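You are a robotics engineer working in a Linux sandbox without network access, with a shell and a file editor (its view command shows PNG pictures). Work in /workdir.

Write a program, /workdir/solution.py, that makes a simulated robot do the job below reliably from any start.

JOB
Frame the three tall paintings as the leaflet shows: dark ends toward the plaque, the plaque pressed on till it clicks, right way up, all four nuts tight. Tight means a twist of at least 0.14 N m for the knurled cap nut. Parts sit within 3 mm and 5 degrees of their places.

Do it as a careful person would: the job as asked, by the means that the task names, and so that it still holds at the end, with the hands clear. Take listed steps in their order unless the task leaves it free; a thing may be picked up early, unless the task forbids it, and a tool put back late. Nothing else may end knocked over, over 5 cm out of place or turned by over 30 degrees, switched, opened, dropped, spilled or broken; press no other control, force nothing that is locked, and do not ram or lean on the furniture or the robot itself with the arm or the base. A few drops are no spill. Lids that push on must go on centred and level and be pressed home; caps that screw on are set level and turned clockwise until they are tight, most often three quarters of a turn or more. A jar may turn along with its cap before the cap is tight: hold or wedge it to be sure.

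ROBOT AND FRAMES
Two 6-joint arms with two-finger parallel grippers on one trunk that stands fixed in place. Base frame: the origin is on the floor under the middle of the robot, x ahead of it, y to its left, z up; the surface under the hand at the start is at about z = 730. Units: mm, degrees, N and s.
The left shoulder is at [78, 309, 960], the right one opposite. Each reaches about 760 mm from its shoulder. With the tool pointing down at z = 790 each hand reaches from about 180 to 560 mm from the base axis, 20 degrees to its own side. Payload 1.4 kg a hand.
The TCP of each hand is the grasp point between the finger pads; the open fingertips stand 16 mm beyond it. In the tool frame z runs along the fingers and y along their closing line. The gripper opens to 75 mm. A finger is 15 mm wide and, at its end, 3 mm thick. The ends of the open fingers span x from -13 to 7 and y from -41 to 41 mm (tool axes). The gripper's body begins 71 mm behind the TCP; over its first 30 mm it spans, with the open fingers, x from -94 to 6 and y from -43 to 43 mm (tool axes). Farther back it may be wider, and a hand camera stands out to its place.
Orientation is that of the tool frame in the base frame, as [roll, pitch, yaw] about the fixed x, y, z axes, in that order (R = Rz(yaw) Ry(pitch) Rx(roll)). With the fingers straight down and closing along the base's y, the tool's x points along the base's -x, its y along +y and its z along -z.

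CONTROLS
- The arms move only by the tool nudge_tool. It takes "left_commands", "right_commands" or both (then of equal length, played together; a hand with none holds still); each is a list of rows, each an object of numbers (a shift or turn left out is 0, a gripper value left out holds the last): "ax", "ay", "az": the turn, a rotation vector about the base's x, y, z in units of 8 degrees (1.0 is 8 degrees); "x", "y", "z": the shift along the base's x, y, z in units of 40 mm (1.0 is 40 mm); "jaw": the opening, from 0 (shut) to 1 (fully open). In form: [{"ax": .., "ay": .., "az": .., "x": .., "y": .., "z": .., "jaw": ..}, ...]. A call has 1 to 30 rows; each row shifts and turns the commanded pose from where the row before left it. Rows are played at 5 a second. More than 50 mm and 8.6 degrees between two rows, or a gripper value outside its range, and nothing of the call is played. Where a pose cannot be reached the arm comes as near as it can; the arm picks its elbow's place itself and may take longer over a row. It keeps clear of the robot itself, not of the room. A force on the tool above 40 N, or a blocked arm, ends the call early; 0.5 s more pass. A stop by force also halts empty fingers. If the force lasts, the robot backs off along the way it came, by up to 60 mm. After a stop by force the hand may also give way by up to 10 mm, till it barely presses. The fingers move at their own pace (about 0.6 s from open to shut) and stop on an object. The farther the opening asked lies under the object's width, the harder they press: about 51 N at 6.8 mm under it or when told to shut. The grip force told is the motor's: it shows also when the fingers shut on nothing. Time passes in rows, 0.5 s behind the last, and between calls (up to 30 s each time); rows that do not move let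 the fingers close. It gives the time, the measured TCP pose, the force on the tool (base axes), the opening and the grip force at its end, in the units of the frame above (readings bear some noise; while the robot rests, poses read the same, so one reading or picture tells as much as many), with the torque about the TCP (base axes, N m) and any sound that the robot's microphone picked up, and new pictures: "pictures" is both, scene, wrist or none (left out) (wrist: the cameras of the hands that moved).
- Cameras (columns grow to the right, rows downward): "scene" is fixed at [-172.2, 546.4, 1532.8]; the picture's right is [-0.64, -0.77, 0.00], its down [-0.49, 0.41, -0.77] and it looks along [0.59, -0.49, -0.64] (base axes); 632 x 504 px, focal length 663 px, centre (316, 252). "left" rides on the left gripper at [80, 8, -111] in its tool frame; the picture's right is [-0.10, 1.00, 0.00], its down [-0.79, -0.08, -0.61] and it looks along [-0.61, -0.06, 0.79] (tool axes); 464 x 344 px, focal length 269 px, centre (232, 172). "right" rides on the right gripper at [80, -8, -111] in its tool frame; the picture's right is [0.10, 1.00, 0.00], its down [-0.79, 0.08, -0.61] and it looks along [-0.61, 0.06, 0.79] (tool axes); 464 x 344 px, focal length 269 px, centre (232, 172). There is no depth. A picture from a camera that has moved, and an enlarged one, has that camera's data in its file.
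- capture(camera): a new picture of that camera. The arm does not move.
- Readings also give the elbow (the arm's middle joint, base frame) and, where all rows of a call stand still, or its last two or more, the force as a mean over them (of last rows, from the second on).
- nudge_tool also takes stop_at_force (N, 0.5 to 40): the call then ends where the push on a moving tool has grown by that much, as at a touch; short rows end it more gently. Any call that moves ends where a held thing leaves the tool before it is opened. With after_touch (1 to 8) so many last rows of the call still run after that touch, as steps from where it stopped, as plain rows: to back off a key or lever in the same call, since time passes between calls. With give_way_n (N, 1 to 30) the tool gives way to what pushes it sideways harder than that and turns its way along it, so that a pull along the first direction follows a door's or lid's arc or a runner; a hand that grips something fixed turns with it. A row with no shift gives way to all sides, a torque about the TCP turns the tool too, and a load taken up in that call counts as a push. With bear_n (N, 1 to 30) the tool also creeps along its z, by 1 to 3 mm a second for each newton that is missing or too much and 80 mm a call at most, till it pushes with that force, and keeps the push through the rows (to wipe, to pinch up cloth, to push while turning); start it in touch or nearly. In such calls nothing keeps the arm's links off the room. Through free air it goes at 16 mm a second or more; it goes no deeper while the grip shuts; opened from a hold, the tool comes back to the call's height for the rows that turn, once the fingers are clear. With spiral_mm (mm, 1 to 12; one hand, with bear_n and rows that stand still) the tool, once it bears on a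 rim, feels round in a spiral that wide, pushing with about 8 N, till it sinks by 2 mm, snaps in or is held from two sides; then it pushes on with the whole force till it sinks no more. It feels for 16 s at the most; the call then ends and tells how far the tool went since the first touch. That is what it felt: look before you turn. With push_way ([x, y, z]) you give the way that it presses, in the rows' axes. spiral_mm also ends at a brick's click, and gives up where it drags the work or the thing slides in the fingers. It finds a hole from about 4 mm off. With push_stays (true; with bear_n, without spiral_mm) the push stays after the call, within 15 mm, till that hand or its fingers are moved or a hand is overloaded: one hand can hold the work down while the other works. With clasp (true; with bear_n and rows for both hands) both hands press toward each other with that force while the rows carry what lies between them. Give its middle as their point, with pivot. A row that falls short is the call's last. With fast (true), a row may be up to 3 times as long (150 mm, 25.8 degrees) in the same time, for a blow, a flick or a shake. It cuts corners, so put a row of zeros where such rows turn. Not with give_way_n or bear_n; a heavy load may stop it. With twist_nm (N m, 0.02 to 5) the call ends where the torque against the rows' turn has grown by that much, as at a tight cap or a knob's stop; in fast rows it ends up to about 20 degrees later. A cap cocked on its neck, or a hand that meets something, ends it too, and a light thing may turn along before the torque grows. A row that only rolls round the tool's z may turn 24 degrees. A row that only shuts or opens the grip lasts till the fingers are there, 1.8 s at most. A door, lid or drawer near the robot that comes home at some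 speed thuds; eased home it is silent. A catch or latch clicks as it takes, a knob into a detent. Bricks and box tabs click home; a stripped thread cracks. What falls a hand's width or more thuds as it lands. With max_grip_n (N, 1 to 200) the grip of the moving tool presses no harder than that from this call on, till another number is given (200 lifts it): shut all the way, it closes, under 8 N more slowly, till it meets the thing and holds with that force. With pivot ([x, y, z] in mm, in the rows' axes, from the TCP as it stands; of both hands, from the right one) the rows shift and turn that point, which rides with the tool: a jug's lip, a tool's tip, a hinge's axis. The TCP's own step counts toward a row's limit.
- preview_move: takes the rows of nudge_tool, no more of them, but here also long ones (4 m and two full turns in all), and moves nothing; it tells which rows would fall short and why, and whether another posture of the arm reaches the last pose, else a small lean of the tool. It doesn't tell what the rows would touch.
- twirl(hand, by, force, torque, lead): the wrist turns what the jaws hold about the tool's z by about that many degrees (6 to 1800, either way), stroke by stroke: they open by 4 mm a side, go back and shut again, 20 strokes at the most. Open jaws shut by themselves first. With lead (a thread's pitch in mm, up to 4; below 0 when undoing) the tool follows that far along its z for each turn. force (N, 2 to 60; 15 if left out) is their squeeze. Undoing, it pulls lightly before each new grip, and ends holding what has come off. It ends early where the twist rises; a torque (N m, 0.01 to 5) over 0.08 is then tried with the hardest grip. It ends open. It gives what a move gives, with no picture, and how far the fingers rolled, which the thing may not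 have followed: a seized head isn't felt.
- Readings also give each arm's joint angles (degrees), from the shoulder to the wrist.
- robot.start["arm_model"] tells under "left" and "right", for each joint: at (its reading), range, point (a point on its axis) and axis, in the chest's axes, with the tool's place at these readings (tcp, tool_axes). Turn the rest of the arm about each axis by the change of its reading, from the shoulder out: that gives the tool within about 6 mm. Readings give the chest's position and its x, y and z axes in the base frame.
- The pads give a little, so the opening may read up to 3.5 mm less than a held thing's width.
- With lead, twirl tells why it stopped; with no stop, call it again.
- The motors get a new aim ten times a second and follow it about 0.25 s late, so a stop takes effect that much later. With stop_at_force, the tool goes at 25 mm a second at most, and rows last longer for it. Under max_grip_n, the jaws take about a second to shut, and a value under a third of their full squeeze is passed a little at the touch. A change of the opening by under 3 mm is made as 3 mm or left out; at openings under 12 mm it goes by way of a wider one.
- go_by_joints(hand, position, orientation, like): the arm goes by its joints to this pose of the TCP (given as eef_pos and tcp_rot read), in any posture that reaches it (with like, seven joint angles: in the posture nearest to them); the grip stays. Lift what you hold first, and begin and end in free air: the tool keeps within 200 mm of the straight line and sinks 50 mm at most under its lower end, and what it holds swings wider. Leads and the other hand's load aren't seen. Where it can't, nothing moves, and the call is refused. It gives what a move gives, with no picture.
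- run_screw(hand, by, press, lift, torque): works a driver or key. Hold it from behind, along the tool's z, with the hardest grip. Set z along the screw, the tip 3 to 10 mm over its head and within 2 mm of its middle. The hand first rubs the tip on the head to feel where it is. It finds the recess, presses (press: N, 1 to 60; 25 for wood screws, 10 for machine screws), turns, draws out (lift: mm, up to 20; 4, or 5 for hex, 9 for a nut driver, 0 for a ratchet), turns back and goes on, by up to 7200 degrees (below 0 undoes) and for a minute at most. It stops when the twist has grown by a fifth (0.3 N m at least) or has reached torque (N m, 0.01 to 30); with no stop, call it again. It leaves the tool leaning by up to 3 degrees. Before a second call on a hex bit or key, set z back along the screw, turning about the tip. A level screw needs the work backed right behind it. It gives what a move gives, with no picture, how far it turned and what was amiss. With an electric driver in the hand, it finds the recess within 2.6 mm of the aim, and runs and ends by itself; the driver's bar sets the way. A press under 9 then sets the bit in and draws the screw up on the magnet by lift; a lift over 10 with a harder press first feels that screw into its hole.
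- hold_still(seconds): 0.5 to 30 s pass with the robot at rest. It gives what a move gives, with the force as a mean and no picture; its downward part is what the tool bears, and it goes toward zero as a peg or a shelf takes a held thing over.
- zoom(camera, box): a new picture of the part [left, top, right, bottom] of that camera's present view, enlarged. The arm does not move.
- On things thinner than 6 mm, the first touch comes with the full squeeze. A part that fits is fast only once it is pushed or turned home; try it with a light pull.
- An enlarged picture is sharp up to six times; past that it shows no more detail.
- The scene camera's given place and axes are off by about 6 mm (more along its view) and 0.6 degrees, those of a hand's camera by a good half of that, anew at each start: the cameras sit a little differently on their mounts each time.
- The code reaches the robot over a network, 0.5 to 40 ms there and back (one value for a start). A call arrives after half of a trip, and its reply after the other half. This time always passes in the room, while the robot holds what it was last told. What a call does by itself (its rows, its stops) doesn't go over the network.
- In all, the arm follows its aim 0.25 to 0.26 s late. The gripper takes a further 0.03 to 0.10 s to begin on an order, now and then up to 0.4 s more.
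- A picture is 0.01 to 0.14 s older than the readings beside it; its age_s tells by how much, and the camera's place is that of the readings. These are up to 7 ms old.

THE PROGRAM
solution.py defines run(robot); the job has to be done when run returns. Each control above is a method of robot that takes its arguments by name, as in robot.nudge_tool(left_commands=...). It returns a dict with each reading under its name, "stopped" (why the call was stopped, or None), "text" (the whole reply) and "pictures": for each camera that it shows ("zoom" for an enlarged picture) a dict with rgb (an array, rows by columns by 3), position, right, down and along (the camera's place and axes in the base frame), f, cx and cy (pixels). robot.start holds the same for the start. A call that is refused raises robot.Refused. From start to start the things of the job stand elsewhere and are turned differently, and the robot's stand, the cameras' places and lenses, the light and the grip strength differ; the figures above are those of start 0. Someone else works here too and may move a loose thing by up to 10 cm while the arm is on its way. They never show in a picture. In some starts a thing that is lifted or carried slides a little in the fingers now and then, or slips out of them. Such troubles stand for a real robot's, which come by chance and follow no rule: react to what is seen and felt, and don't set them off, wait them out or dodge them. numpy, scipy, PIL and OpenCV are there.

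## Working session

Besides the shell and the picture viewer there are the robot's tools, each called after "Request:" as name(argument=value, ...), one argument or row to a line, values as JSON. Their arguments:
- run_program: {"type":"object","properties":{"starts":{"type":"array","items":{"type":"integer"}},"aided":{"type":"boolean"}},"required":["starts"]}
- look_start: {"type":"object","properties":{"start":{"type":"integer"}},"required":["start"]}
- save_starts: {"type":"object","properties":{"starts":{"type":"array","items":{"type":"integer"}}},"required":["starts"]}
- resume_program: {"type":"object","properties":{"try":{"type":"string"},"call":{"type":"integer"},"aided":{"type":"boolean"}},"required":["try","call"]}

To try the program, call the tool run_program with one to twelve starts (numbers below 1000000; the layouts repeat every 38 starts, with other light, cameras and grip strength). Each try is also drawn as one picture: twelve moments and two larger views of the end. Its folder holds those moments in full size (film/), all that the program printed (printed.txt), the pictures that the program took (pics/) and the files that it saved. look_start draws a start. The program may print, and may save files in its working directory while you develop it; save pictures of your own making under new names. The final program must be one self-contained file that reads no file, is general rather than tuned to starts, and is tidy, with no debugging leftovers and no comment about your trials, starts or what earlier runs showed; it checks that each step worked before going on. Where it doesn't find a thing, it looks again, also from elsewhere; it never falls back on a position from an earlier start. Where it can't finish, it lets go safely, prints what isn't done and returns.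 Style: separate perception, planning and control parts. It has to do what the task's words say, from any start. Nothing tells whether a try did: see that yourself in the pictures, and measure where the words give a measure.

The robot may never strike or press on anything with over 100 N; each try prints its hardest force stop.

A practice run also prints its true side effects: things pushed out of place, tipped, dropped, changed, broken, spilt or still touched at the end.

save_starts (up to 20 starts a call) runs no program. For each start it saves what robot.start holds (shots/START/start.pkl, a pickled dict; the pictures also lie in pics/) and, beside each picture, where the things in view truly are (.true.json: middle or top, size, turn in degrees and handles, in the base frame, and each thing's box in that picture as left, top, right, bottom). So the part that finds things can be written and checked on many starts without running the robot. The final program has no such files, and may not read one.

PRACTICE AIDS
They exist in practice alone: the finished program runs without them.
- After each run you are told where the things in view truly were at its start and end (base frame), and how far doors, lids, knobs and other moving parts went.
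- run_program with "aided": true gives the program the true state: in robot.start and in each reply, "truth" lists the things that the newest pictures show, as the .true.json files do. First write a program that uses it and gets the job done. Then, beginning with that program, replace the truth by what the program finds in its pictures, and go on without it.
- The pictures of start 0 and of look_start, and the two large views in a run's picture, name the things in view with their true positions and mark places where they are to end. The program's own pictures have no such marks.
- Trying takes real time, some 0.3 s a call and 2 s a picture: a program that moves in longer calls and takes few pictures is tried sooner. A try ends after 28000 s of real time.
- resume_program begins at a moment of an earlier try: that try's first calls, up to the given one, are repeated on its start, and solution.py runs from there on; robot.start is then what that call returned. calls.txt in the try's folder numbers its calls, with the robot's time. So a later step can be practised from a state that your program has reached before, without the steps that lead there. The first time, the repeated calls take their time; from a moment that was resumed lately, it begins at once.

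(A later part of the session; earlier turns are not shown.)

Request:
run_program(
  starts=[38,47,52,39,48,56,67,72,73,45,65,42],
)

```text
start 38: the program ran to its end; ended at 2861 s after 2108 calls; force stops 0; side effects: none; picture: runs/031_start38/film.png
truly, at the start (base frame, mm): frame back board middle [431.0, -132.0, 752.0], turned -97.0 degrees; mounting cleat middle [363.0, -321.0, 745.0], turned -74.0 degrees; tall orange painting middle [500.0, -410.0, 746.0], turned -90.0 degrees; mounting cleat middle [352.0, -384.0, 745.0], turned -90.0 degrees; tall pink painting middle [500.0, -492.0, 746.0], turned -90.0 degrees; mounting cleat middle [352.0, -450.0, 745.0], turned -90.0 degrees; tall blue painting middle [500.0, -328.0, 746.0], turned -90.0 degrees; long frame rail middle [440.0, 267.0, 750.0], turned -4.0 degrees; short frame rail middle [433.0, 171.0, 750.0], turned -4.0 degrees; long frame rail middle [437.0, 219.0, 750.0], turned -4.0 degrees; short frame rail middle [430.0, 124.0, 750.0], turned -4.0 degrees; title plaque middle [352.0, -508.0, 745.0], turned 0.0 degrees; knurled cap nut middle [284.0, 129.0, 739.0], turned 74.0 degrees; knurled cap nut middle [399.0, 69.0, 746.0], turned -94.0 degrees; knurled cap nut middle [453.0, 65.0, 746.0], turned -94.0 degrees; knurled cap nut middle [506.0, 36.0, 746.0], turned 78.0 degrees
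truly, at the end (base frame, mm): frame back board middle [397.0, -146.0, 752.0], turned -97.0 degrees; tall orange painting middle [415.0, -85.0, 755.0], turned -98.0 degrees; tall pink painting middle [406.0, -148.0, 755.0], turned -98.0 degrees; tall blue painting middle [398.0, -211.0, 755.0], turned -97.0 degrees; long frame rail middle [308.0, -135.0, 753.0], turned -97.0 degrees; short frame rail middle [411.0, -38.0, 753.0], turned -7.0 degrees; long frame rail middle [486.0, -158.0, 753.0], turned -97.0 degrees; short frame rail middle [384.0, -255.0, 753.0], turned -7.0 degrees; title plaque middle [332.0, -138.0, 748.0], turned -98.0 degrees; knurled cap nut middle [294.0, -244.0, 773.0], turned 109.0 degrees; knurled cap nut middle [322.0, -26.0, 773.0], turned -79.0 degrees; knurled cap nut middle [501.0, -49.0, 773.0], turned -100.0 degrees; knurled cap nut middle [472.0, -267.0, 773.0], turned 75.0 degrees; canvas board middle [430.0, -410.0, 734.0], turned -90.0 degrees; frame rail board middle [432.0, 162.0, 734.0], turned -94.0 degrees; red tea towel middle [677.0, -565.0, 748.0], its own corners [[714.0, -529.0, 731.0], [626.0, -496.0, 754.0], [590.0, -537.0, 733.0], [682.0, -694.0, 731.0]], 33% lying open
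Trying again: the cleat is no longer where it was

start 47: the program ran to its end; ended at 3007 s after 2220 calls; force stops 0; side effects: none; picture: runs/031_start47/film.png
truly, at the start (base frame, mm): frame back board middle [489.0, -106.0, 752.0], turned 177.0 degrees; mounting cleat middle [402.0, -268.0, 745.0], turned -90.0 degrees; tall orange painting middle [550.0, -360.0, 746.0], turned -90.0 degrees; mounting cleat middle [402.0, -334.0, 745.0], turned -90.0 degrees; tall pink painting middle [550.0, -442.0, 746.0], turned -90.0 degrees; mounting cleat middle [402.0, -400.0, 745.0], turned -90.0 degrees; tall blue painting middle [550.0, -278.0, 746.0], turned -90.0 degrees; long frame rail middle [418.0, 357.0, 739.0], turned -174.0 degrees; short frame rail middle [480.0, 215.0, 750.0], turned 0.0 degrees; long frame rail middle [480.0, 263.0, 750.0], turned 0.0 degrees; short frame rail middle [524.0, 161.0, 750.0], turned -174.0 degrees; title plaque middle [345.0, -462.0, 745.0], turned 67.0 degrees; knurled cap nut middle [354.0, 94.0, 746.0], turned 153.0 degrees; knurled cap nut middle [453.0, 110.0, 746.0], turned -90.0 degrees; knurled cap nut middle [494.0, 109.0, 746.0], turned -78.0 degrees; knurled cap nut middle [561.0, 110.0, 746.0], turned -90.0 degrees
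truly, at the end (base frame, mm): frame back board middle [404.0, -124.0, 752.0], turned -180.0 degrees; tall orange painting middle [468.0, -135.0, 755.0], turned -180.0 degrees; tall pink painting middle [404.0, -135.0, 755.0], turned -180.0 degrees; tall blue painting middle [340.0, -135.0, 755.0], turned -180.0 degrees; long frame rail middle [404.0, -35.0, 753.0], turned 0.0 degrees; short frame rail middle [514.0, -124.0, 753.0], turned 90.0 degrees; long frame rail middle [405.0, -214.0, 753.0], turned 0.0 degrees; short frame rail middle [295.0, -124.0, 753.0], turned 90.0 degrees; title plaque middle [404.0, -58.0, 748.0], turned 179.0 degrees; knurled cap nut middle [295.0, -215.0, 773.0], turned -39.0 degrees; knurled cap nut middle [294.0, -35.0, 773.0], turned -69.0 degrees; knurled cap nut middle [514.0, -34.0, 773.0], turned -33.0 degrees; knurled cap nut middle [515.0, -214.0, 773.0], turned 151.0 degrees; canvas board middle [480.0, -360.0, 734.0], turned -90.0 degrees; frame rail board middle [480.0, 205.0, 734.0], turned -90.0 degrees

start 52: the program ran to its end; ended at 3048 s after 2202 calls; force stops 0; side effects: none; picture: runs/031_start52/film.png
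truly, at the start (base frame, mm): frame back board middle [552.0, -42.0, 752.0], turned -88.0 degrees; mounting cleat middle [452.0, -218.0, 745.0], turned -90.0 degrees; tall orange painting middle [600.0, -310.0, 746.0], turned -90.0 degrees; mounting cleat middle [452.0, -284.0, 745.0], turned -90.0 degrees; tall pink painting middle [582.0, -388.0, 746.0], turned -79.0 degrees; mounting cleat middle [452.0, -350.0, 745.0], turned -90.0 degrees; tall blue painting middle [600.0, -228.0, 746.0], turned -90.0 degrees; long frame rail middle [505.0, 394.0, 748.0], turned 163.0 degrees; short frame rail middle [371.0, 155.0, 739.0], turned -95.0 degrees; long frame rail middle [533.0, 309.0, 750.0], turned -3.0 degrees; short frame rail middle [529.0, 213.0, 750.0], turned -3.0 degrees; title plaque middle [452.0, -408.0, 745.0], turned 0.0 degrees; knurled cap nut middle [445.0, 160.0, 746.0], turned -93.0 degrees; knurled cap nut middle [497.0, 178.0, 746.0], turned -107.0 degrees; knurled cap nut middle [553.0, 155.0, 746.0], turned -93.0 degrees; knurled cap nut middle [577.0, 251.0, 746.0], turned 175.0 degrees
truly, at the end (base frame, mm): frame back board middle [445.0, -42.0, 752.0], turned -91.0 degrees; tall orange painting middle [455.0, 22.0, 755.0], turned -92.0 degrees; tall pink painting middle [454.0, -42.0, 755.0], turned -91.0 degrees; tall blue painting middle [453.0, -106.0, 755.0], turned -90.0 degrees; long frame rail middle [354.0, -40.0, 753.0], turned 89.0 degrees; short frame rail middle [446.0, 68.0, 753.0], turned -1.0 degrees; long frame rail middle [535.0, -43.0, 753.0], turned -91.0 degrees; short frame rail middle [443.0, -151.0, 753.0], turned -1.0 degrees; title plaque middle [379.0, -41.0, 748.0], turned -91.0 degrees; knurled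 cap nut middle [533.0, -153.0, 773.0], turned 0.0 degrees; knurled cap nut middle [536.0, 67.0, 773.0], turned -65.0 degrees; knurled cap nut middle [356.0, 70.0, 773.0], turned 24.0 degrees; knurled cap nut middle [353.0, -150.0, 773.0], turned -177.0 degrees; canvas board middle [530.0, -310.0, 734.0], turned -90.0 degrees; frame rail board middle [530.0, 251.0, 734.0], turned -93.0 degrees
Trying again: the cleat is no longer where it was

start 39: the program ran to its end; ended at 2684 s after 1972 calls; force stops 0; side effects: none; picture: runs/031_start39/film.png
truly, at the start (base frame, mm): frame back board middle [410.0, 28.0, 752.0], turned -15.0 degrees; mounting cleat middle [352.0, -168.0, 745.0], turned -90.0 degrees; tall orange painting middle [500.0, -260.0, 746.0], turned -90.0 degrees; mounting cleat middle [352.0, -234.0, 745.0], turned -90.0 degrees; tall pink painting middle [500.0, -342.0, 746.0], turned -90.0 degrees; mounting cleat middle [352.0, -300.0, 745.0], turned -90.0 degrees; tall blue painting middle [500.0, -178.0, 746.0], turned -90.0 degrees; long frame rail middle [410.0, 438.0, 750.0], turned 7.0 degrees; short frame rail middle [422.0, 343.0, 750.0], turned 7.0 degrees; long frame rail middle [416.0, 390.0, 750.0], turned 7.0 degrees; short frame rail middle [427.0, 295.0, 750.0], turned 7.0 degrees; title plaque middle [303.0, -364.0, 745.0], turned -24.0 degrees; knurled cap nut middle [292.0, 206.0, 742.0], turned 94.0 degrees; knurled cap nut middle [389.0, 233.0, 746.0], turned 4.0 degrees; knurled cap nut middle [446.0, 222.0, 746.0], turned 174.0 degrees; knurled cap nut middle [510.0, 230.0, 746.0], turned -137.0 degrees
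truly, at the end (base frame, mm): frame back board middle [391.0, 30.0, 752.0], turned -3.0 degrees; tall orange painting middle [328.0, 43.0, 755.0], turned -3.0 degrees; tall blue painting middle [455.0, 35.0, 755.0], turned -4.0 degrees; long frame rail middle [396.0, 120.0, 753.0], turned -3.0 degrees; short frame rail middle [282.0, 36.0, 753.0], turned -93.0 degrees; long frame rail middle [386.0, -60.0, 753.0], turned -3.0 degrees; short frame rail middle [500.0, 24.0, 753.0], turned -93.0 degrees; knurled cap nut middle [287.0, 126.0, 773.0], turned -112.0 degrees; knurled cap nut middle [276.0, -54.0, 773.0], turned -81.0 degrees; knurled cap nut middle [496.0, -67.0, 773.0], turned -144.0 degrees; knurled cap nut middle [506.0, 113.0, 773.0], turned -114.0 degrees; frame rail board middle [423.0, 333.0, 734.0], turned -83.0 degrees; canvas board middle [430.0, -260.0, 734.0], turned -90.0 degrees; red tea towel middle [677.0, -415.0, 748.0], its own corners [[714.0, -379.0, 731.0], [626.0, -346.0, 754.0], [590.0, -387.0, 733.0], [682.0, -544.0, 731.0]], 33% lying open

start 48: the program ran to its end; ended at 2936 s after 2191 calls; force stops 0; side effects: none; picture: runs/031_start48/film.png
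truly, at the start (base frame, mm): frame back board middle [475.0, 10.0, 752.0], turned -85.0 degrees; mounting cleat middle [352.0, -168.0, 745.0], turned -90.0 degrees; tall orange painting middle [500.0, -260.0, 746.0], turned -90.0 degrees; mounting cleat middle [352.0, -234.0, 745.0], turned -90.0 degrees; tall pink painting middle [500.0, -342.0, 746.0], turned -90.0 degrees; mounting cleat middle [352.0, -300.0, 745.0], turned -90.0 degrees; tall blue painting middle [500.0, -178.0, 746.0], turned -90.0 degrees; long frame rail middle [389.0, 456.0, 739.0], turned -5.0 degrees; short frame rail middle [430.0, 315.0, 750.0], turned 0.0 degrees; long frame rail middle [430.0, 363.0, 750.0], turned 0.0 degrees; short frame rail middle [430.0, 267.0, 750.0], turned 0.0 degrees; title plaque middle [352.0, -358.0, 745.0], turned 0.0 degrees; knurled cap nut middle [270.0, 264.0, 738.0], turned -146.0 degrees; knurled cap nut middle [403.0, 210.0, 746.0], turned -90.0 degrees; knurled cap nut middle [439.0, 218.0, 746.0], turned -19.0 degrees; knurled cap nut middle [511.0, 210.0, 746.0], turned -90.0 degrees
truly, at the end (base frame, mm): frame back board middle [398.0, 6.0, 752.0], turned -93.0 degrees; tall orange painting middle [410.0, 69.0, 755.0], turned -93.0 degrees; tall pink painting middle [408.0, 4.0, 755.0], turned -93.0 degrees; tall blue painting middle [405.0, -59.0, 755.0], turned -93.0 degrees; long frame rail middle [307.0, 10.0, 753.0], turned -93.0 degrees; short frame rail middle [403.0, 115.0, 753.0], turned -3.0 degrees; long frame rail middle [488.0, 2.0, 753.0], turned -93.0 degrees; short frame rail middle [393.0, -104.0, 753.0], turned -3.0 degrees; title plaque middle [332.0, 9.0, 748.0], turned -92.0 degrees; knurled cap nut middle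 [302.0, -100.0, 773.0], turned -80.0 degrees; knurled cap nut middle [482.0, -108.0, 773.0], turned 79.0 degrees; knurled cap nut middle [493.0, 111.0, 773.0], turned 3.0 degrees; knurled cap nut middle [313.0, 120.0, 773.0], turned 24.0 degrees; frame rail board middle [430.0, 305.0, 734.0], turned -90.0 degrees; canvas board middle [430.0, -260.0, 734.0], turned -90.0 degrees; red tea towel middle [677.0, -415.0, 748.0], its own corners [[714.0, -379.0, 731.0], [626.0, -346.0, 754.0], [590.0, -387.0, 733.0], [682.0, -544.0, 731.0]], 33% lying open
Trying again: no cleat can be taken
Trying again: no cleat can be taken
Trying again: no cleat can be taken
Trying again: no cleat can be taken
Trying again: no cleat can be taken
Trying again: no cleat can be taken
Trying again: the nut isn't seen on its stud
Trying again: the nut is no longer where it was
Trying again: the arm got stuck on its way

start 56: the program ran to its end; ended at 2949 s after 2286 calls; force stops 12, the hardest at 40 N; side effects: none; picture: runs/031_start56/film.png
truly, at the start (base frame, mm): frame back board middle [508.0, 21.0, 752.0], turned 11.0 degrees; mounting cleat middle [467.0, -152.0, 745.0], turned 82.0 degrees; tall orange painting middle [600.0, -260.0, 746.0], turned -90.0 degrees; mounting cleat middle [452.0, -234.0, 745.0], turned -90.0 degrees; tall pink painting middle [600.0, -342.0, 746.0], turned -90.0 degrees; mounting cleat middle [445.0, -308.0, 745.0], turned 83.0 degrees; tall blue painting middle [600.0, -178.0, 746.0], turned -90.0 degrees; long frame rail middle [519.0, 413.0, 750.0], turned 1.0 degrees; short frame rail middle [521.0, 317.0, 750.0], turned 1.0 degrees; long frame rail middle [520.0, 365.0, 750.0], turned 1.0 degrees; short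 frame rail middle [521.0, 269.0, 750.0], turned 1.0 degrees; title plaque middle [452.0, -358.0, 745.0], turned 0.0 degrees; knurled cap nut middle [368.0, 287.0, 739.0], turned -97.0 degrees; knurled cap nut middle [484.0, 193.0, 746.0], turned 90.0 degrees; knurled cap nut middle [555.0, 184.0, 746.0], turned -137.0 degrees; knurled cap nut middle [603.0, 213.0, 746.0], turned -89.0 degrees
truly, at the end (base frame, mm): frame back board middle [465.0, 20.0, 752.0], turned 5.0 degrees; tall orange painting middle [401.0, 24.0, 755.0], turned -175.0 degrees; tall pink painting middle [464.0, 31.0, 755.0], turned 5.0 degrees; mounting cleat middle [528.0, 36.0, 748.0], turned -175.0 degrees; tall blue painting middle [528.0, 35.0, 755.0], turned 5.0 degrees; long frame rail middle [474.0, -69.0, 753.0], turned 5.0 degrees; short frame rail middle [356.0, 10.0, 753.0], turned -85.0 degrees; long frame rail middle [458.0, 109.0, 753.0], turned 5.0 degrees; short frame rail middle [575.0, 30.0, 753.0], turned -85.0 degrees; title plaque middle [471.0, -46.0, 748.0], turned 4.0 degrees; knurled cap nut middle [348.0, 100.0, 773.0], turned 138.0 degrees; knurled cap nut middle [364.0, -79.0, 773.0], turned 99.0 degrees; knurled cap nut middle [567.0, 119.0, 773.0], turned -109.0 degrees; knurled cap nut middle [583.0, -60.0, 777.0], turned -3.0 degrees; frame rail board middle [522.0, 309.0, 734.0], turned -89.0 degrees; canvas board middle [530.0, -260.0, 734.0], turned -90.0 degrees
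Trying again: the blue painting is no longer where it was
Trying again: the nut isn't seen on its stud
Trying again: the fingers missed the nut
Trying again: the nut isn't seen on its stud
Trying again: the arm was stopped (stopped in row 1 (right hand): the force on the tool passed its limit at 40 N (the readings are from after the stop); the commanded pose is now the measured one)
Trying again: the arm was stopped (stopped in row 4 (right hand): the force on the tool passed its limit at 40 N (the readings are from after the stop); the commanded pose is now the measured one)
Trying again: the arm was stopped (stopped in row 4 (right hand): the force on the tool passed its limit at 40 N (the readings are from after the stop); the commanded pose is now the measured one)
Trying again: the arm was stopped (stopped in row 5 (right hand): the force on the tool passed its limit at 40 N (the readings are from after the stop); the commanded pose is now the measured one)
Trying again: the arm was stopped (stopped in row 7 (right hand): the force on the tool passed its limit at 40 N (the readings are from after the stop); the commanded pose is now the measured one)
Trying again: the arm was stopped (stopped in row 5 (right hand): the force on the tool passed its limit at 40 N (the readings are from after the stop); the commanded pose is now the measured one)
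Trying again: the arm was stopped (stopped in row 5 (right hand): the force on the tool passed its limit at 40 N (the readings are from after the stop); the commanded pose is now the measured one)
Trying again: the arm was stopped (stopped in row 4 (right hand): the force on the tool passed its limit at 40 N (the readings are from after the stop); the commanded pose is now the measured one)

start 67: the program ran to its end; ended at 1403 s after 1023 calls; force stops 0; side effects: none; picture: runs/031_start67/film.png
truly, at the start (base frame, mm): frame back board middle [392.0, 3.0, 752.0], turned -170.0 degrees; mounting cleat middle [352.0, -168.0, 745.0], turned -90.0 degrees; tall orange painting middle [500.0, -260.0, 746.0], turned -90.0 degrees; mounting cleat middle [352.0, -234.0, 745.0], turned -90.0 degrees; tall pink painting middle [485.0, -360.0, 746.0], turned -78.0 degrees; mounting cleat middle [352.0, -300.0, 745.0], turned -90.0 degrees; tall blue painting middle [500.0, -178.0, 746.0], turned -90.0 degrees; long frame rail middle [356.0, 442.0, 747.0], turned 172.0 degrees; short frame rail middle [427.0, 309.0, 750.0], turned -2.0 degrees; long frame rail middle [429.0, 357.0, 750.0], turned -2.0 degrees; short frame rail middle [435.0, 250.0, 750.0], turned 170.0 degrees; title plaque middle [352.0, -358.0, 745.0], turned 0.0 degrees; knurled cap nut middle [279.0, 245.0, 739.0], turned -99.0 degrees; knurled cap nut middle [397.0, 205.0, 746.0], turned -92.0 degrees; knurled cap nut middle [451.0, 203.0, 746.0], turned -92.0 degrees; knurled cap nut middle [505.0, 202.0, 746.0], turned -92.0 degrees
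truly, at the end (base frame, mm): frame back board middle [388.0, -2.0, 752.0], turned -178.0 degrees; mounting cleat middle [452.0, -10.0, 748.0], turned 2.0 degrees; tall orange painting middle [451.0, -11.0, 755.0], turned -178.0 degrees; mounting cleat middle [324.0, -15.0, 748.0], turned 2.0 degrees; tall pink painting middle [387.0, -13.0, 755.0], turned -178.0 degrees; mounting cleat middle [388.0, -13.0, 748.0], turned 2.0 degrees; tall blue painting middle [323.0, -15.0, 755.0], turned -178.0 degrees; long frame rail middle [356.0, 442.0, 747.0], turned 172.0 degrees; short frame rail middle [427.0, 309.0, 750.0], turned -2.0 degrees; long frame rail middle [429.0, 357.0, 750.0], turned -2.0 degrees; short frame rail middle [435.0, 250.0, 750.0], turned 170.0 degrees; title plaque middle [324.0, -361.0, 745.0], turned -10.0 degrees; knurled cap nut middle [397.0, 205.0, 746.0], turned -92.0 degrees; knurled cap nut middle [451.0, 203.0, 746.0], turned -92.0 degrees; knurled cap nut middle [505.0, 202.0, 746.0], turned -92.0 degrees; frame rail board middle [427.0, 299.0, 734.0], turned -92.0 degrees
Trying again: the fingers missed the plaque
Trying again: the plaque's title can't be read
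Trying again: the plaque's title can't be read
Trying again: the plaque's title can't be read
Trying again: the plaque's title can't be read
Trying again: the plaque's title can't be read
Trying again: the plaque's title can't be read
Trying again: the plaque's title can't be read
Trying again: the plaque's title can't be read
Trying again: the plaque's title can't be read
Trying again: the plaque's title can't be read
Trying again: the plaque's title can't be read

start 72: the program ran to its end; ended at 2880 s after 2163 calls; force stops 0; side effects: none; picture: runs/031_start72/film.png
truly, at the start (base frame, mm): frame back board middle [571.0, -79.0, 752.0], turned -87.0 degrees; mounting cleat middle [450.0, -267.0, 745.0], turned -88.0 degrees; tall orange painting middle [601.0, -355.0, 746.0], turned -88.0 degrees; mounting cleat middle [452.0, -333.0, 745.0], turned -88.0 degrees; tall pink painting middle [603.0, -437.0, 746.0], turned -88.0 degrees; mounting cleat middle [454.0, -399.0, 745.0], turned -88.0 degrees; tall blue painting middle [599.0, -273.0, 746.0], turned -88.0 degrees; long frame rail middle [558.0, 368.0, 739.0], turned -4.0 degrees; short frame rail middle [530.0, 215.0, 750.0], turned 0.0 degrees; long frame rail middle [530.0, 263.0, 750.0], turned 0.0 degrees; short frame rail middle [530.0, 167.0, 750.0], turned 0.0 degrees; title plaque middle [455.0, -457.0, 745.0], turned 2.0 degrees; knurled cap nut middle [399.0, 101.0, 746.0], turned 14.0 degrees; knurled cap nut middle [505.0, 87.0, 746.0], turned -105.0 degrees; knurled cap nut middle [543.0, 78.0, 746.0], turned 163.0 degrees; knurled cap nut middle [611.0, 110.0, 746.0], turned -90.0 degrees
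truly, at the end (base frame, mm): frame back board middle [446.0, -81.0, 752.0], turned -89.0 degrees; tall orange painting middle [455.0, -17.0, 755.0], turned -89.0 degrees; tall pink painting middle [456.0, -81.0, 755.0], turned -89.0 degrees; tall blue painting middle [458.0, -145.0, 755.0], turned -88.0 degrees; long frame rail middle [356.0, -83.0, 753.0], turned -88.0 degrees; short frame rail middle [444.0, 29.0, 753.0], turned 1.0 degrees; long frame rail middle [537.0, -79.0, 753.0], turned -89.0 degrees; short frame rail middle [449.0, -191.0, 753.0], turned -179.0 degrees; title plaque middle [380.0, -83.0, 748.0], turned -89.0 degrees; knurled cap nut middle [354.0, 27.0, 773.0], turned 118.0 degrees; knurled cap nut middle [539.0, -189.0, 773.0], turned -151.0 degrees; knurled cap nut middle [359.0, -193.0, 773.0], turned -165.0 degrees; knurled cap nut middle [534.0, 31.0, 773.0], turned -138.0 degrees; canvas board middle [531.0, -357.0, 734.0], turned -88.0 degrees; frame rail board middle [530.0, 205.0, 734.0], turned -90.0 degrees

start 73: the program ran to its end; ended at 2037 s after 1688 calls; force stops 0; side effects: none; picture: runs/031_start73/film.png
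truly, at the start (base frame, mm): frame back board middle [528.0, -33.0, 752.0], turned -95.0 degrees; mounting cleat middle [399.0, -214.0, 745.0], turned 68.0 degrees; tall orange painting middle [600.0, -310.0, 746.0], turned -90.0 degrees; mounting cleat middle [452.0, -284.0, 745.0], turned -90.0 degrees; tall pink painting middle [600.0, -392.0, 746.0], turned -90.0 degrees; mounting cleat middle [452.0, -350.0, 745.0], turned -90.0 degrees; tall blue painting middle [600.0, -228.0, 746.0], turned -90.0 degrees; long frame rail middle [530.0, 361.0, 750.0], turned 0.0 degrees; short frame rail middle [369.0, 134.0, 739.0], turned 89.0 degrees; long frame rail middle [530.0, 313.0, 750.0], turned 0.0 degrees; short frame rail middle [530.0, 217.0, 750.0], turned 0.0 degrees; title plaque middle [452.0, -408.0, 745.0], turned 0.0 degrees; knurled cap nut middle [459.0, 144.0, 746.0], turned -94.0 degrees; knurled cap nut middle [503.0, 160.0, 746.0], turned -90.0 degrees; knurled cap nut middle [557.0, 160.0, 746.0], turned -90.0 degrees; knurled cap nut middle [605.0, 259.0, 746.0], turned -140.0 degrees
truly, at the end (base frame, mm): frame back board middle [439.0, -36.0, 752.0], turned -90.0 degrees; mounting cleat middle [450.0, 28.0, 748.0], turned 90.0 degrees; tall orange painting middle [601.0, -310.0, 746.0], turned -90.0 degrees; mounting cleat middle [452.0, -284.0, 745.0], turned -90.0 degrees; tall pink painting middle [600.0, -392.0, 746.0], turned -90.0 degrees; mounting cleat middle [449.0, -36.0, 748.0], turned -90.0 degrees; tall blue painting middle [600.0, -228.0, 746.0], turned -90.0 degrees; long frame rail middle [530.0, 361.0, 750.0], turned 0.0 degrees; short frame rail middle [515.0, -289.0, 763.0], turned -1.0 degrees; long frame rail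 middle [530.0, 313.0, 750.0], turned 0.0 degrees; short frame rail middle [530.0, 217.0, 750.0], turned 0.0 degrees; title plaque middle [452.0, -408.0, 745.0], turned 0.0 degrees; knurled cap nut middle [459.0, 144.0, 746.0], turned -94.0 degrees; knurled cap nut middle [503.0, 160.0, 746.0], turned -90.0 degrees; knurled cap nut middle [557.0, 160.0, 746.0], turned -90.0 degrees; knurled cap nut middle [605.0, 259.0, 746.0], turned -140.0 degrees

start 45: the program ran to its end; ended at 2842 s after 2099 calls; force stops 0; side effects: none; picture: runs/031_start45/film.png
truly, at the start (base frame, mm): frame back board middle [576.0, -95.0, 752.0], turned -88.0 degrees; mounting cleat middle [405.0, -240.0, 745.0], turned 163.0 degrees; tall orange painting middle [600.0, -360.0, 746.0], turned -90.0 degrees; mounting cleat middle [452.0, -334.0, 745.0], turned -90.0 degrees; tall pink painting middle [600.0, -442.0, 746.0], turned -90.0 degrees; mounting cleat middle [452.0, -400.0, 745.0], turned -90.0 degrees; tall blue painting middle [600.0, -278.0, 746.0], turned -90.0 degrees; long frame rail middle [512.0, 342.0, 750.0], turned 3.0 degrees; short frame rail middle [430.0, 247.0, 750.0], turned -173.0 degrees; long frame rail middle [514.0, 294.0, 750.0], turned 3.0 degrees; short frame rail middle [518.0, 198.0, 750.0], turned 3.0 degrees; title plaque middle [403.0, -464.0, 745.0], turned 15.0 degrees; knurled cap nut middle [386.0, 175.0, 746.0], turned -160.0 degrees; knurled cap nut middle [491.0, 121.0, 746.0], turned -23.0 degrees; knurled cap nut middle [548.0, 123.0, 746.0], turned -175.0 degrees; knurled cap nut middle [609.0, 168.0, 746.0], turned 28.0 degrees
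truly, at the end (base frame, mm): frame back board middle [442.0, -78.0, 752.0], turned -91.0 degrees; tall orange painting middle [452.0, -14.0, 755.0], turned -91.0 degrees; tall pink painting middle [452.0, -79.0, 755.0], turned -91.0 degrees; tall blue painting middle [450.0, -141.0, 755.0], turned -91.0 degrees; long frame rail middle [352.0, -75.0, 753.0], turned -91.0 degrees; short frame rail middle [444.0, 32.0, 753.0], turned 179.0 degrees; long frame rail middle [532.0, -80.0, 753.0], turned 89.0 degrees; short frame rail middle [439.0, -187.0, 753.0], turned -1.0 degrees; title plaque middle [376.0, -76.0, 748.0], turned -92.0 degrees; knurled cap nut middle [354.0, 34.0, 773.0], turned -64.0 degrees; knurled cap nut middle [529.0, -189.0, 773.0], turned 124.0 degrees; knurled cap nut middle [349.0, -185.0, 773.0], turned -21.0 degrees; canvas board middle [530.0, -360.0, 734.0], turned -90.0 degrees; frame rail board middle [517.0, 236.0, 734.0], turned -87.0 degrees
Trying again: the fingers missed the long rail

start 65: the program ran to its end; ended at 3071 s after 2352 calls; force stops 0; side effects: none; picture: runs/031_start65/film.png
truly, at the start (base frame, mm): frame back board middle [514.0, -86.0, 752.0], turned -89.0 degrees; mounting cleat middle [364.0, -284.0, 745.0], turned 91.0 degrees; tall orange painting middle [550.0, -360.0, 746.0], turned -90.0 degrees; mounting cleat middle [402.0, -334.0, 745.0], turned -90.0 degrees; tall pink painting middle [550.0, -442.0, 746.0], turned -90.0 degrees; mounting cleat middle [402.0, -400.0, 745.0], turned -90.0 degrees; tall blue painting middle [550.0, -278.0, 746.0], turned -90.0 degrees; long frame rail middle [423.0, 347.0, 748.0], turned -146.0 degrees; short frame rail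 middle [467.0, 212.0, 750.0], turned 5.0 degrees; long frame rail middle [329.0, 105.0, 747.0], turned 87.0 degrees; short frame rail middle [509.0, 248.0, 750.0], turned -176.0 degrees; title plaque middle [402.0, -458.0, 745.0], turned 0.0 degrees; knurled cap nut middle [389.0, 143.0, 746.0], turned -158.0 degrees; knurled cap nut middle [449.0, 105.0, 746.0], turned -85.0 degrees; knurled cap nut middle [502.0, 110.0, 746.0], turned -85.0 degrees; knurled cap nut middle [548.0, 97.0, 746.0], turned -109.0 degrees
truly, at the end (base frame, mm): frame back board middle [398.0, -70.0, 752.0], turned -90.0 degrees; tall orange painting middle [407.0, -7.0, 755.0], turned -90.0 degrees; tall pink painting middle [407.0, -71.0, 755.0], turned -90.0 degrees; tall blue painting middle [406.0, -135.0, 755.0], turned -90.0 degrees; long frame rail middle [487.0, -71.0, 753.0], turned 90.0 degrees; short frame rail middle [397.0, -180.0, 753.0], turned 0.0 degrees; long frame rail middle [307.0, -69.0, 753.0], turned 90.0 degrees; short frame rail middle [398.0, 40.0, 753.0], turned 180.0 degrees; title plaque middle [332.0, -70.0, 748.0], turned -90.0 degrees; knurled cap nut middle [308.0, 40.0, 773.0], turned -61.0 degrees; knurled cap nut middle [307.0, -180.0, 773.0], turned -75.0 degrees; knurled cap nut middle [488.0, 39.0, 773.0], turned 47.0 degrees; knurled cap nut middle [487.0, -181.0, 773.0], turned 148.0 degrees; canvas board middle [480.0, -360.0, 734.0], turned -90.0 degrees; frame rail board middle [467.0, 202.0, 734.0], turned -85.0 degrees
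Trying again: the plaque is no longer where it was
Trying again: the hand is far from where it should be
Trying again: the plaque won't go on

start 42: the program ran to its end; ended at 2796 s after 2042 calls; force stops 0; side effects: none; picture: runs/031_start42/film.png
truly, at the start (base frame, mm): frame back board middle [534.0, 28.0, 752.0], turned 86.0 degrees; mounting cleat middle [402.0, -168.0, 745.0], turned -90.0 degrees; tall orange painting middle [550.0, -260.0, 746.0], turned -90.0 degrees; mounting cleat middle [402.0, -234.0, 745.0], turned -90.0 degrees; tall pink painting middle [550.0, -342.0, 746.0], turned -90.0 degrees; mounting cleat middle [402.0, -300.0, 745.0], turned -90.0 degrees; tall blue painting middle [550.0, -178.0, 746.0], turned -90.0 degrees; long frame rail middle [422.0, 417.0, 750.0], turned -1.0 degrees; short frame rail middle [480.0, 315.0, 750.0], turned 0.0 degrees; long frame rail middle [480.0, 363.0, 750.0], turned 0.0 degrees; short frame rail middle [480.0, 267.0, 750.0], turned 0.0 degrees; title plaque middle [436.0, -366.0, 745.0], turned 4.0 degrees; knurled cap nut middle [318.0, 290.0, 738.0], turned 160.0 degrees; knurled cap nut middle [453.0, 210.0, 746.0], turned -90.0 degrees; knurled cap nut middle [509.0, 182.0, 746.0], turned -118.0 degrees; knurled cap nut middle [568.0, 219.0, 746.0], turned 135.0 degrees
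truly, at the end (base frame, mm): frame back board middle [408.0, 32.0, 752.0], turned 87.0 degrees; tall orange painting middle [394.0, -31.0, 755.0], turned 87.0 degrees; tall pink painting middle [398.0, 32.0, 755.0], turned 87.0 degrees; tall blue painting middle [401.0, 96.0, 755.0], turned 87.0 degrees; long frame rail middle [498.0, 27.0, 753.0], turned -93.0 degrees; short frame rail middle [403.0, -77.0, 753.0], turned -3.0 degrees; long frame rail middle [318.0, 37.0, 753.0], turned -93.0 degrees; short frame rail middle [413.0, 142.0, 753.0], turned -3.0 degrees; title plaque middle [474.0, 29.0, 748.0], turned 87.0 degrees; knurled cap nut middle [312.0, -73.0, 773.0], turned 101.0 degrees; knurled cap nut middle [324.0, 147.0, 773.0], turned 21.0 degrees; knurled cap nut middle [492.0, -82.0, 773.0], turned -82.0 degrees; knurled cap nut middle [504.0, 137.0, 773.0], turned 179.0 degrees; frame rail board middle [480.0, 305.0, 734.0], turned -90.0 degrees; canvas board middle [480.0, -260.0, 734.0], turned -90.0 degrees
Trying again: a nut doesn't run down its stud
```

Request:
resume_program(
  try="030_start17",
  call=1595,
)

```text
start 17: the program ran to its end; ended at 2814 s after 496 calls; force stops 0; side effects: none; picture: runs/032_start17/film.png
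truly, at the start (base frame, mm): frame back board middle [573.0, 23.0, 752.0], turned -89.0 degrees; mounting cleat middle [405.0, -174.0, 745.0], turned 79.0 degrees; tall orange painting middle [600.0, -260.0, 746.0], turned -90.0 degrees; mounting cleat middle [504.0, -167.0, 745.0], turned 173.0 degrees; tall pink painting middle [600.0, -342.0, 746.0], turned -90.0 degrees; mounting cleat middle [419.0, -275.0, 745.0], turned 92.0 degrees; tall blue painting middle [600.0, -178.0, 746.0], turned -90.0 degrees; long frame rail middle [535.0, 423.0, 750.0], turned 3.0 degrees; short frame rail middle [539.0, 327.0, 750.0], turned 3.0 degrees; long frame rail middle [537.0, 375.0, 750.0], turned 3.0 degrees; short frame rail middle [542.0, 279.0, 750.0], turned 3.0 degrees; title plaque middle [452.0, -358.0, 745.0], turned 0.0 degrees; knurled cap nut middle [370.0, 201.0, 738.0], turned -73.0 degrees; knurled cap nut middle [517.0, 221.0, 746.0], turned -87.0 degrees; knurled cap nut middle [554.0, 245.0, 746.0], turned 19.0 degrees; knurled cap nut middle [625.0, 226.0, 746.0], turned -87.0 degrees
truly, at the end (base frame, mm): frame back board middle [435.0, 28.0, 752.0], turned -90.0 degrees; tall orange painting middle [445.0, 92.0, 755.0], turned -90.0 degrees; tall pink painting middle [444.0, 28.0, 755.0], turned -90.0 degrees; tall blue painting middle [444.0, -36.0, 755.0], turned -91.0 degrees; long frame rail middle [345.0, 29.0, 753.0], turned -90.0 degrees; short frame rail middle [435.0, 138.0, 753.0], turned 0.0 degrees; long frame rail middle [525.0, 28.0, 753.0], turned -90.0 degrees; short frame rail middle [435.0, -81.0, 753.0], turned 0.0 degrees; title plaque middle [369.0, 29.0, 748.0], turned -90.0 degrees; knurled cap nut middle [346.0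, 139.0, 773.0], turned -51.0 degrees; knurled cap nut middle [524.0, -82.0, 773.0], turned -98.0 degrees; knurled cap nut middle [526.0, 138.0, 773.0], turned 160.0 degrees; knurled cap nut middle [625.0, 226.0, 746.0], turned -87.0 degrees; frame rail board middle [540.0, 317.0, 734.0], turned -87.0 degrees; canvas board middle [530.0, -260.0, 734.0], turned -90.0 degrees
```

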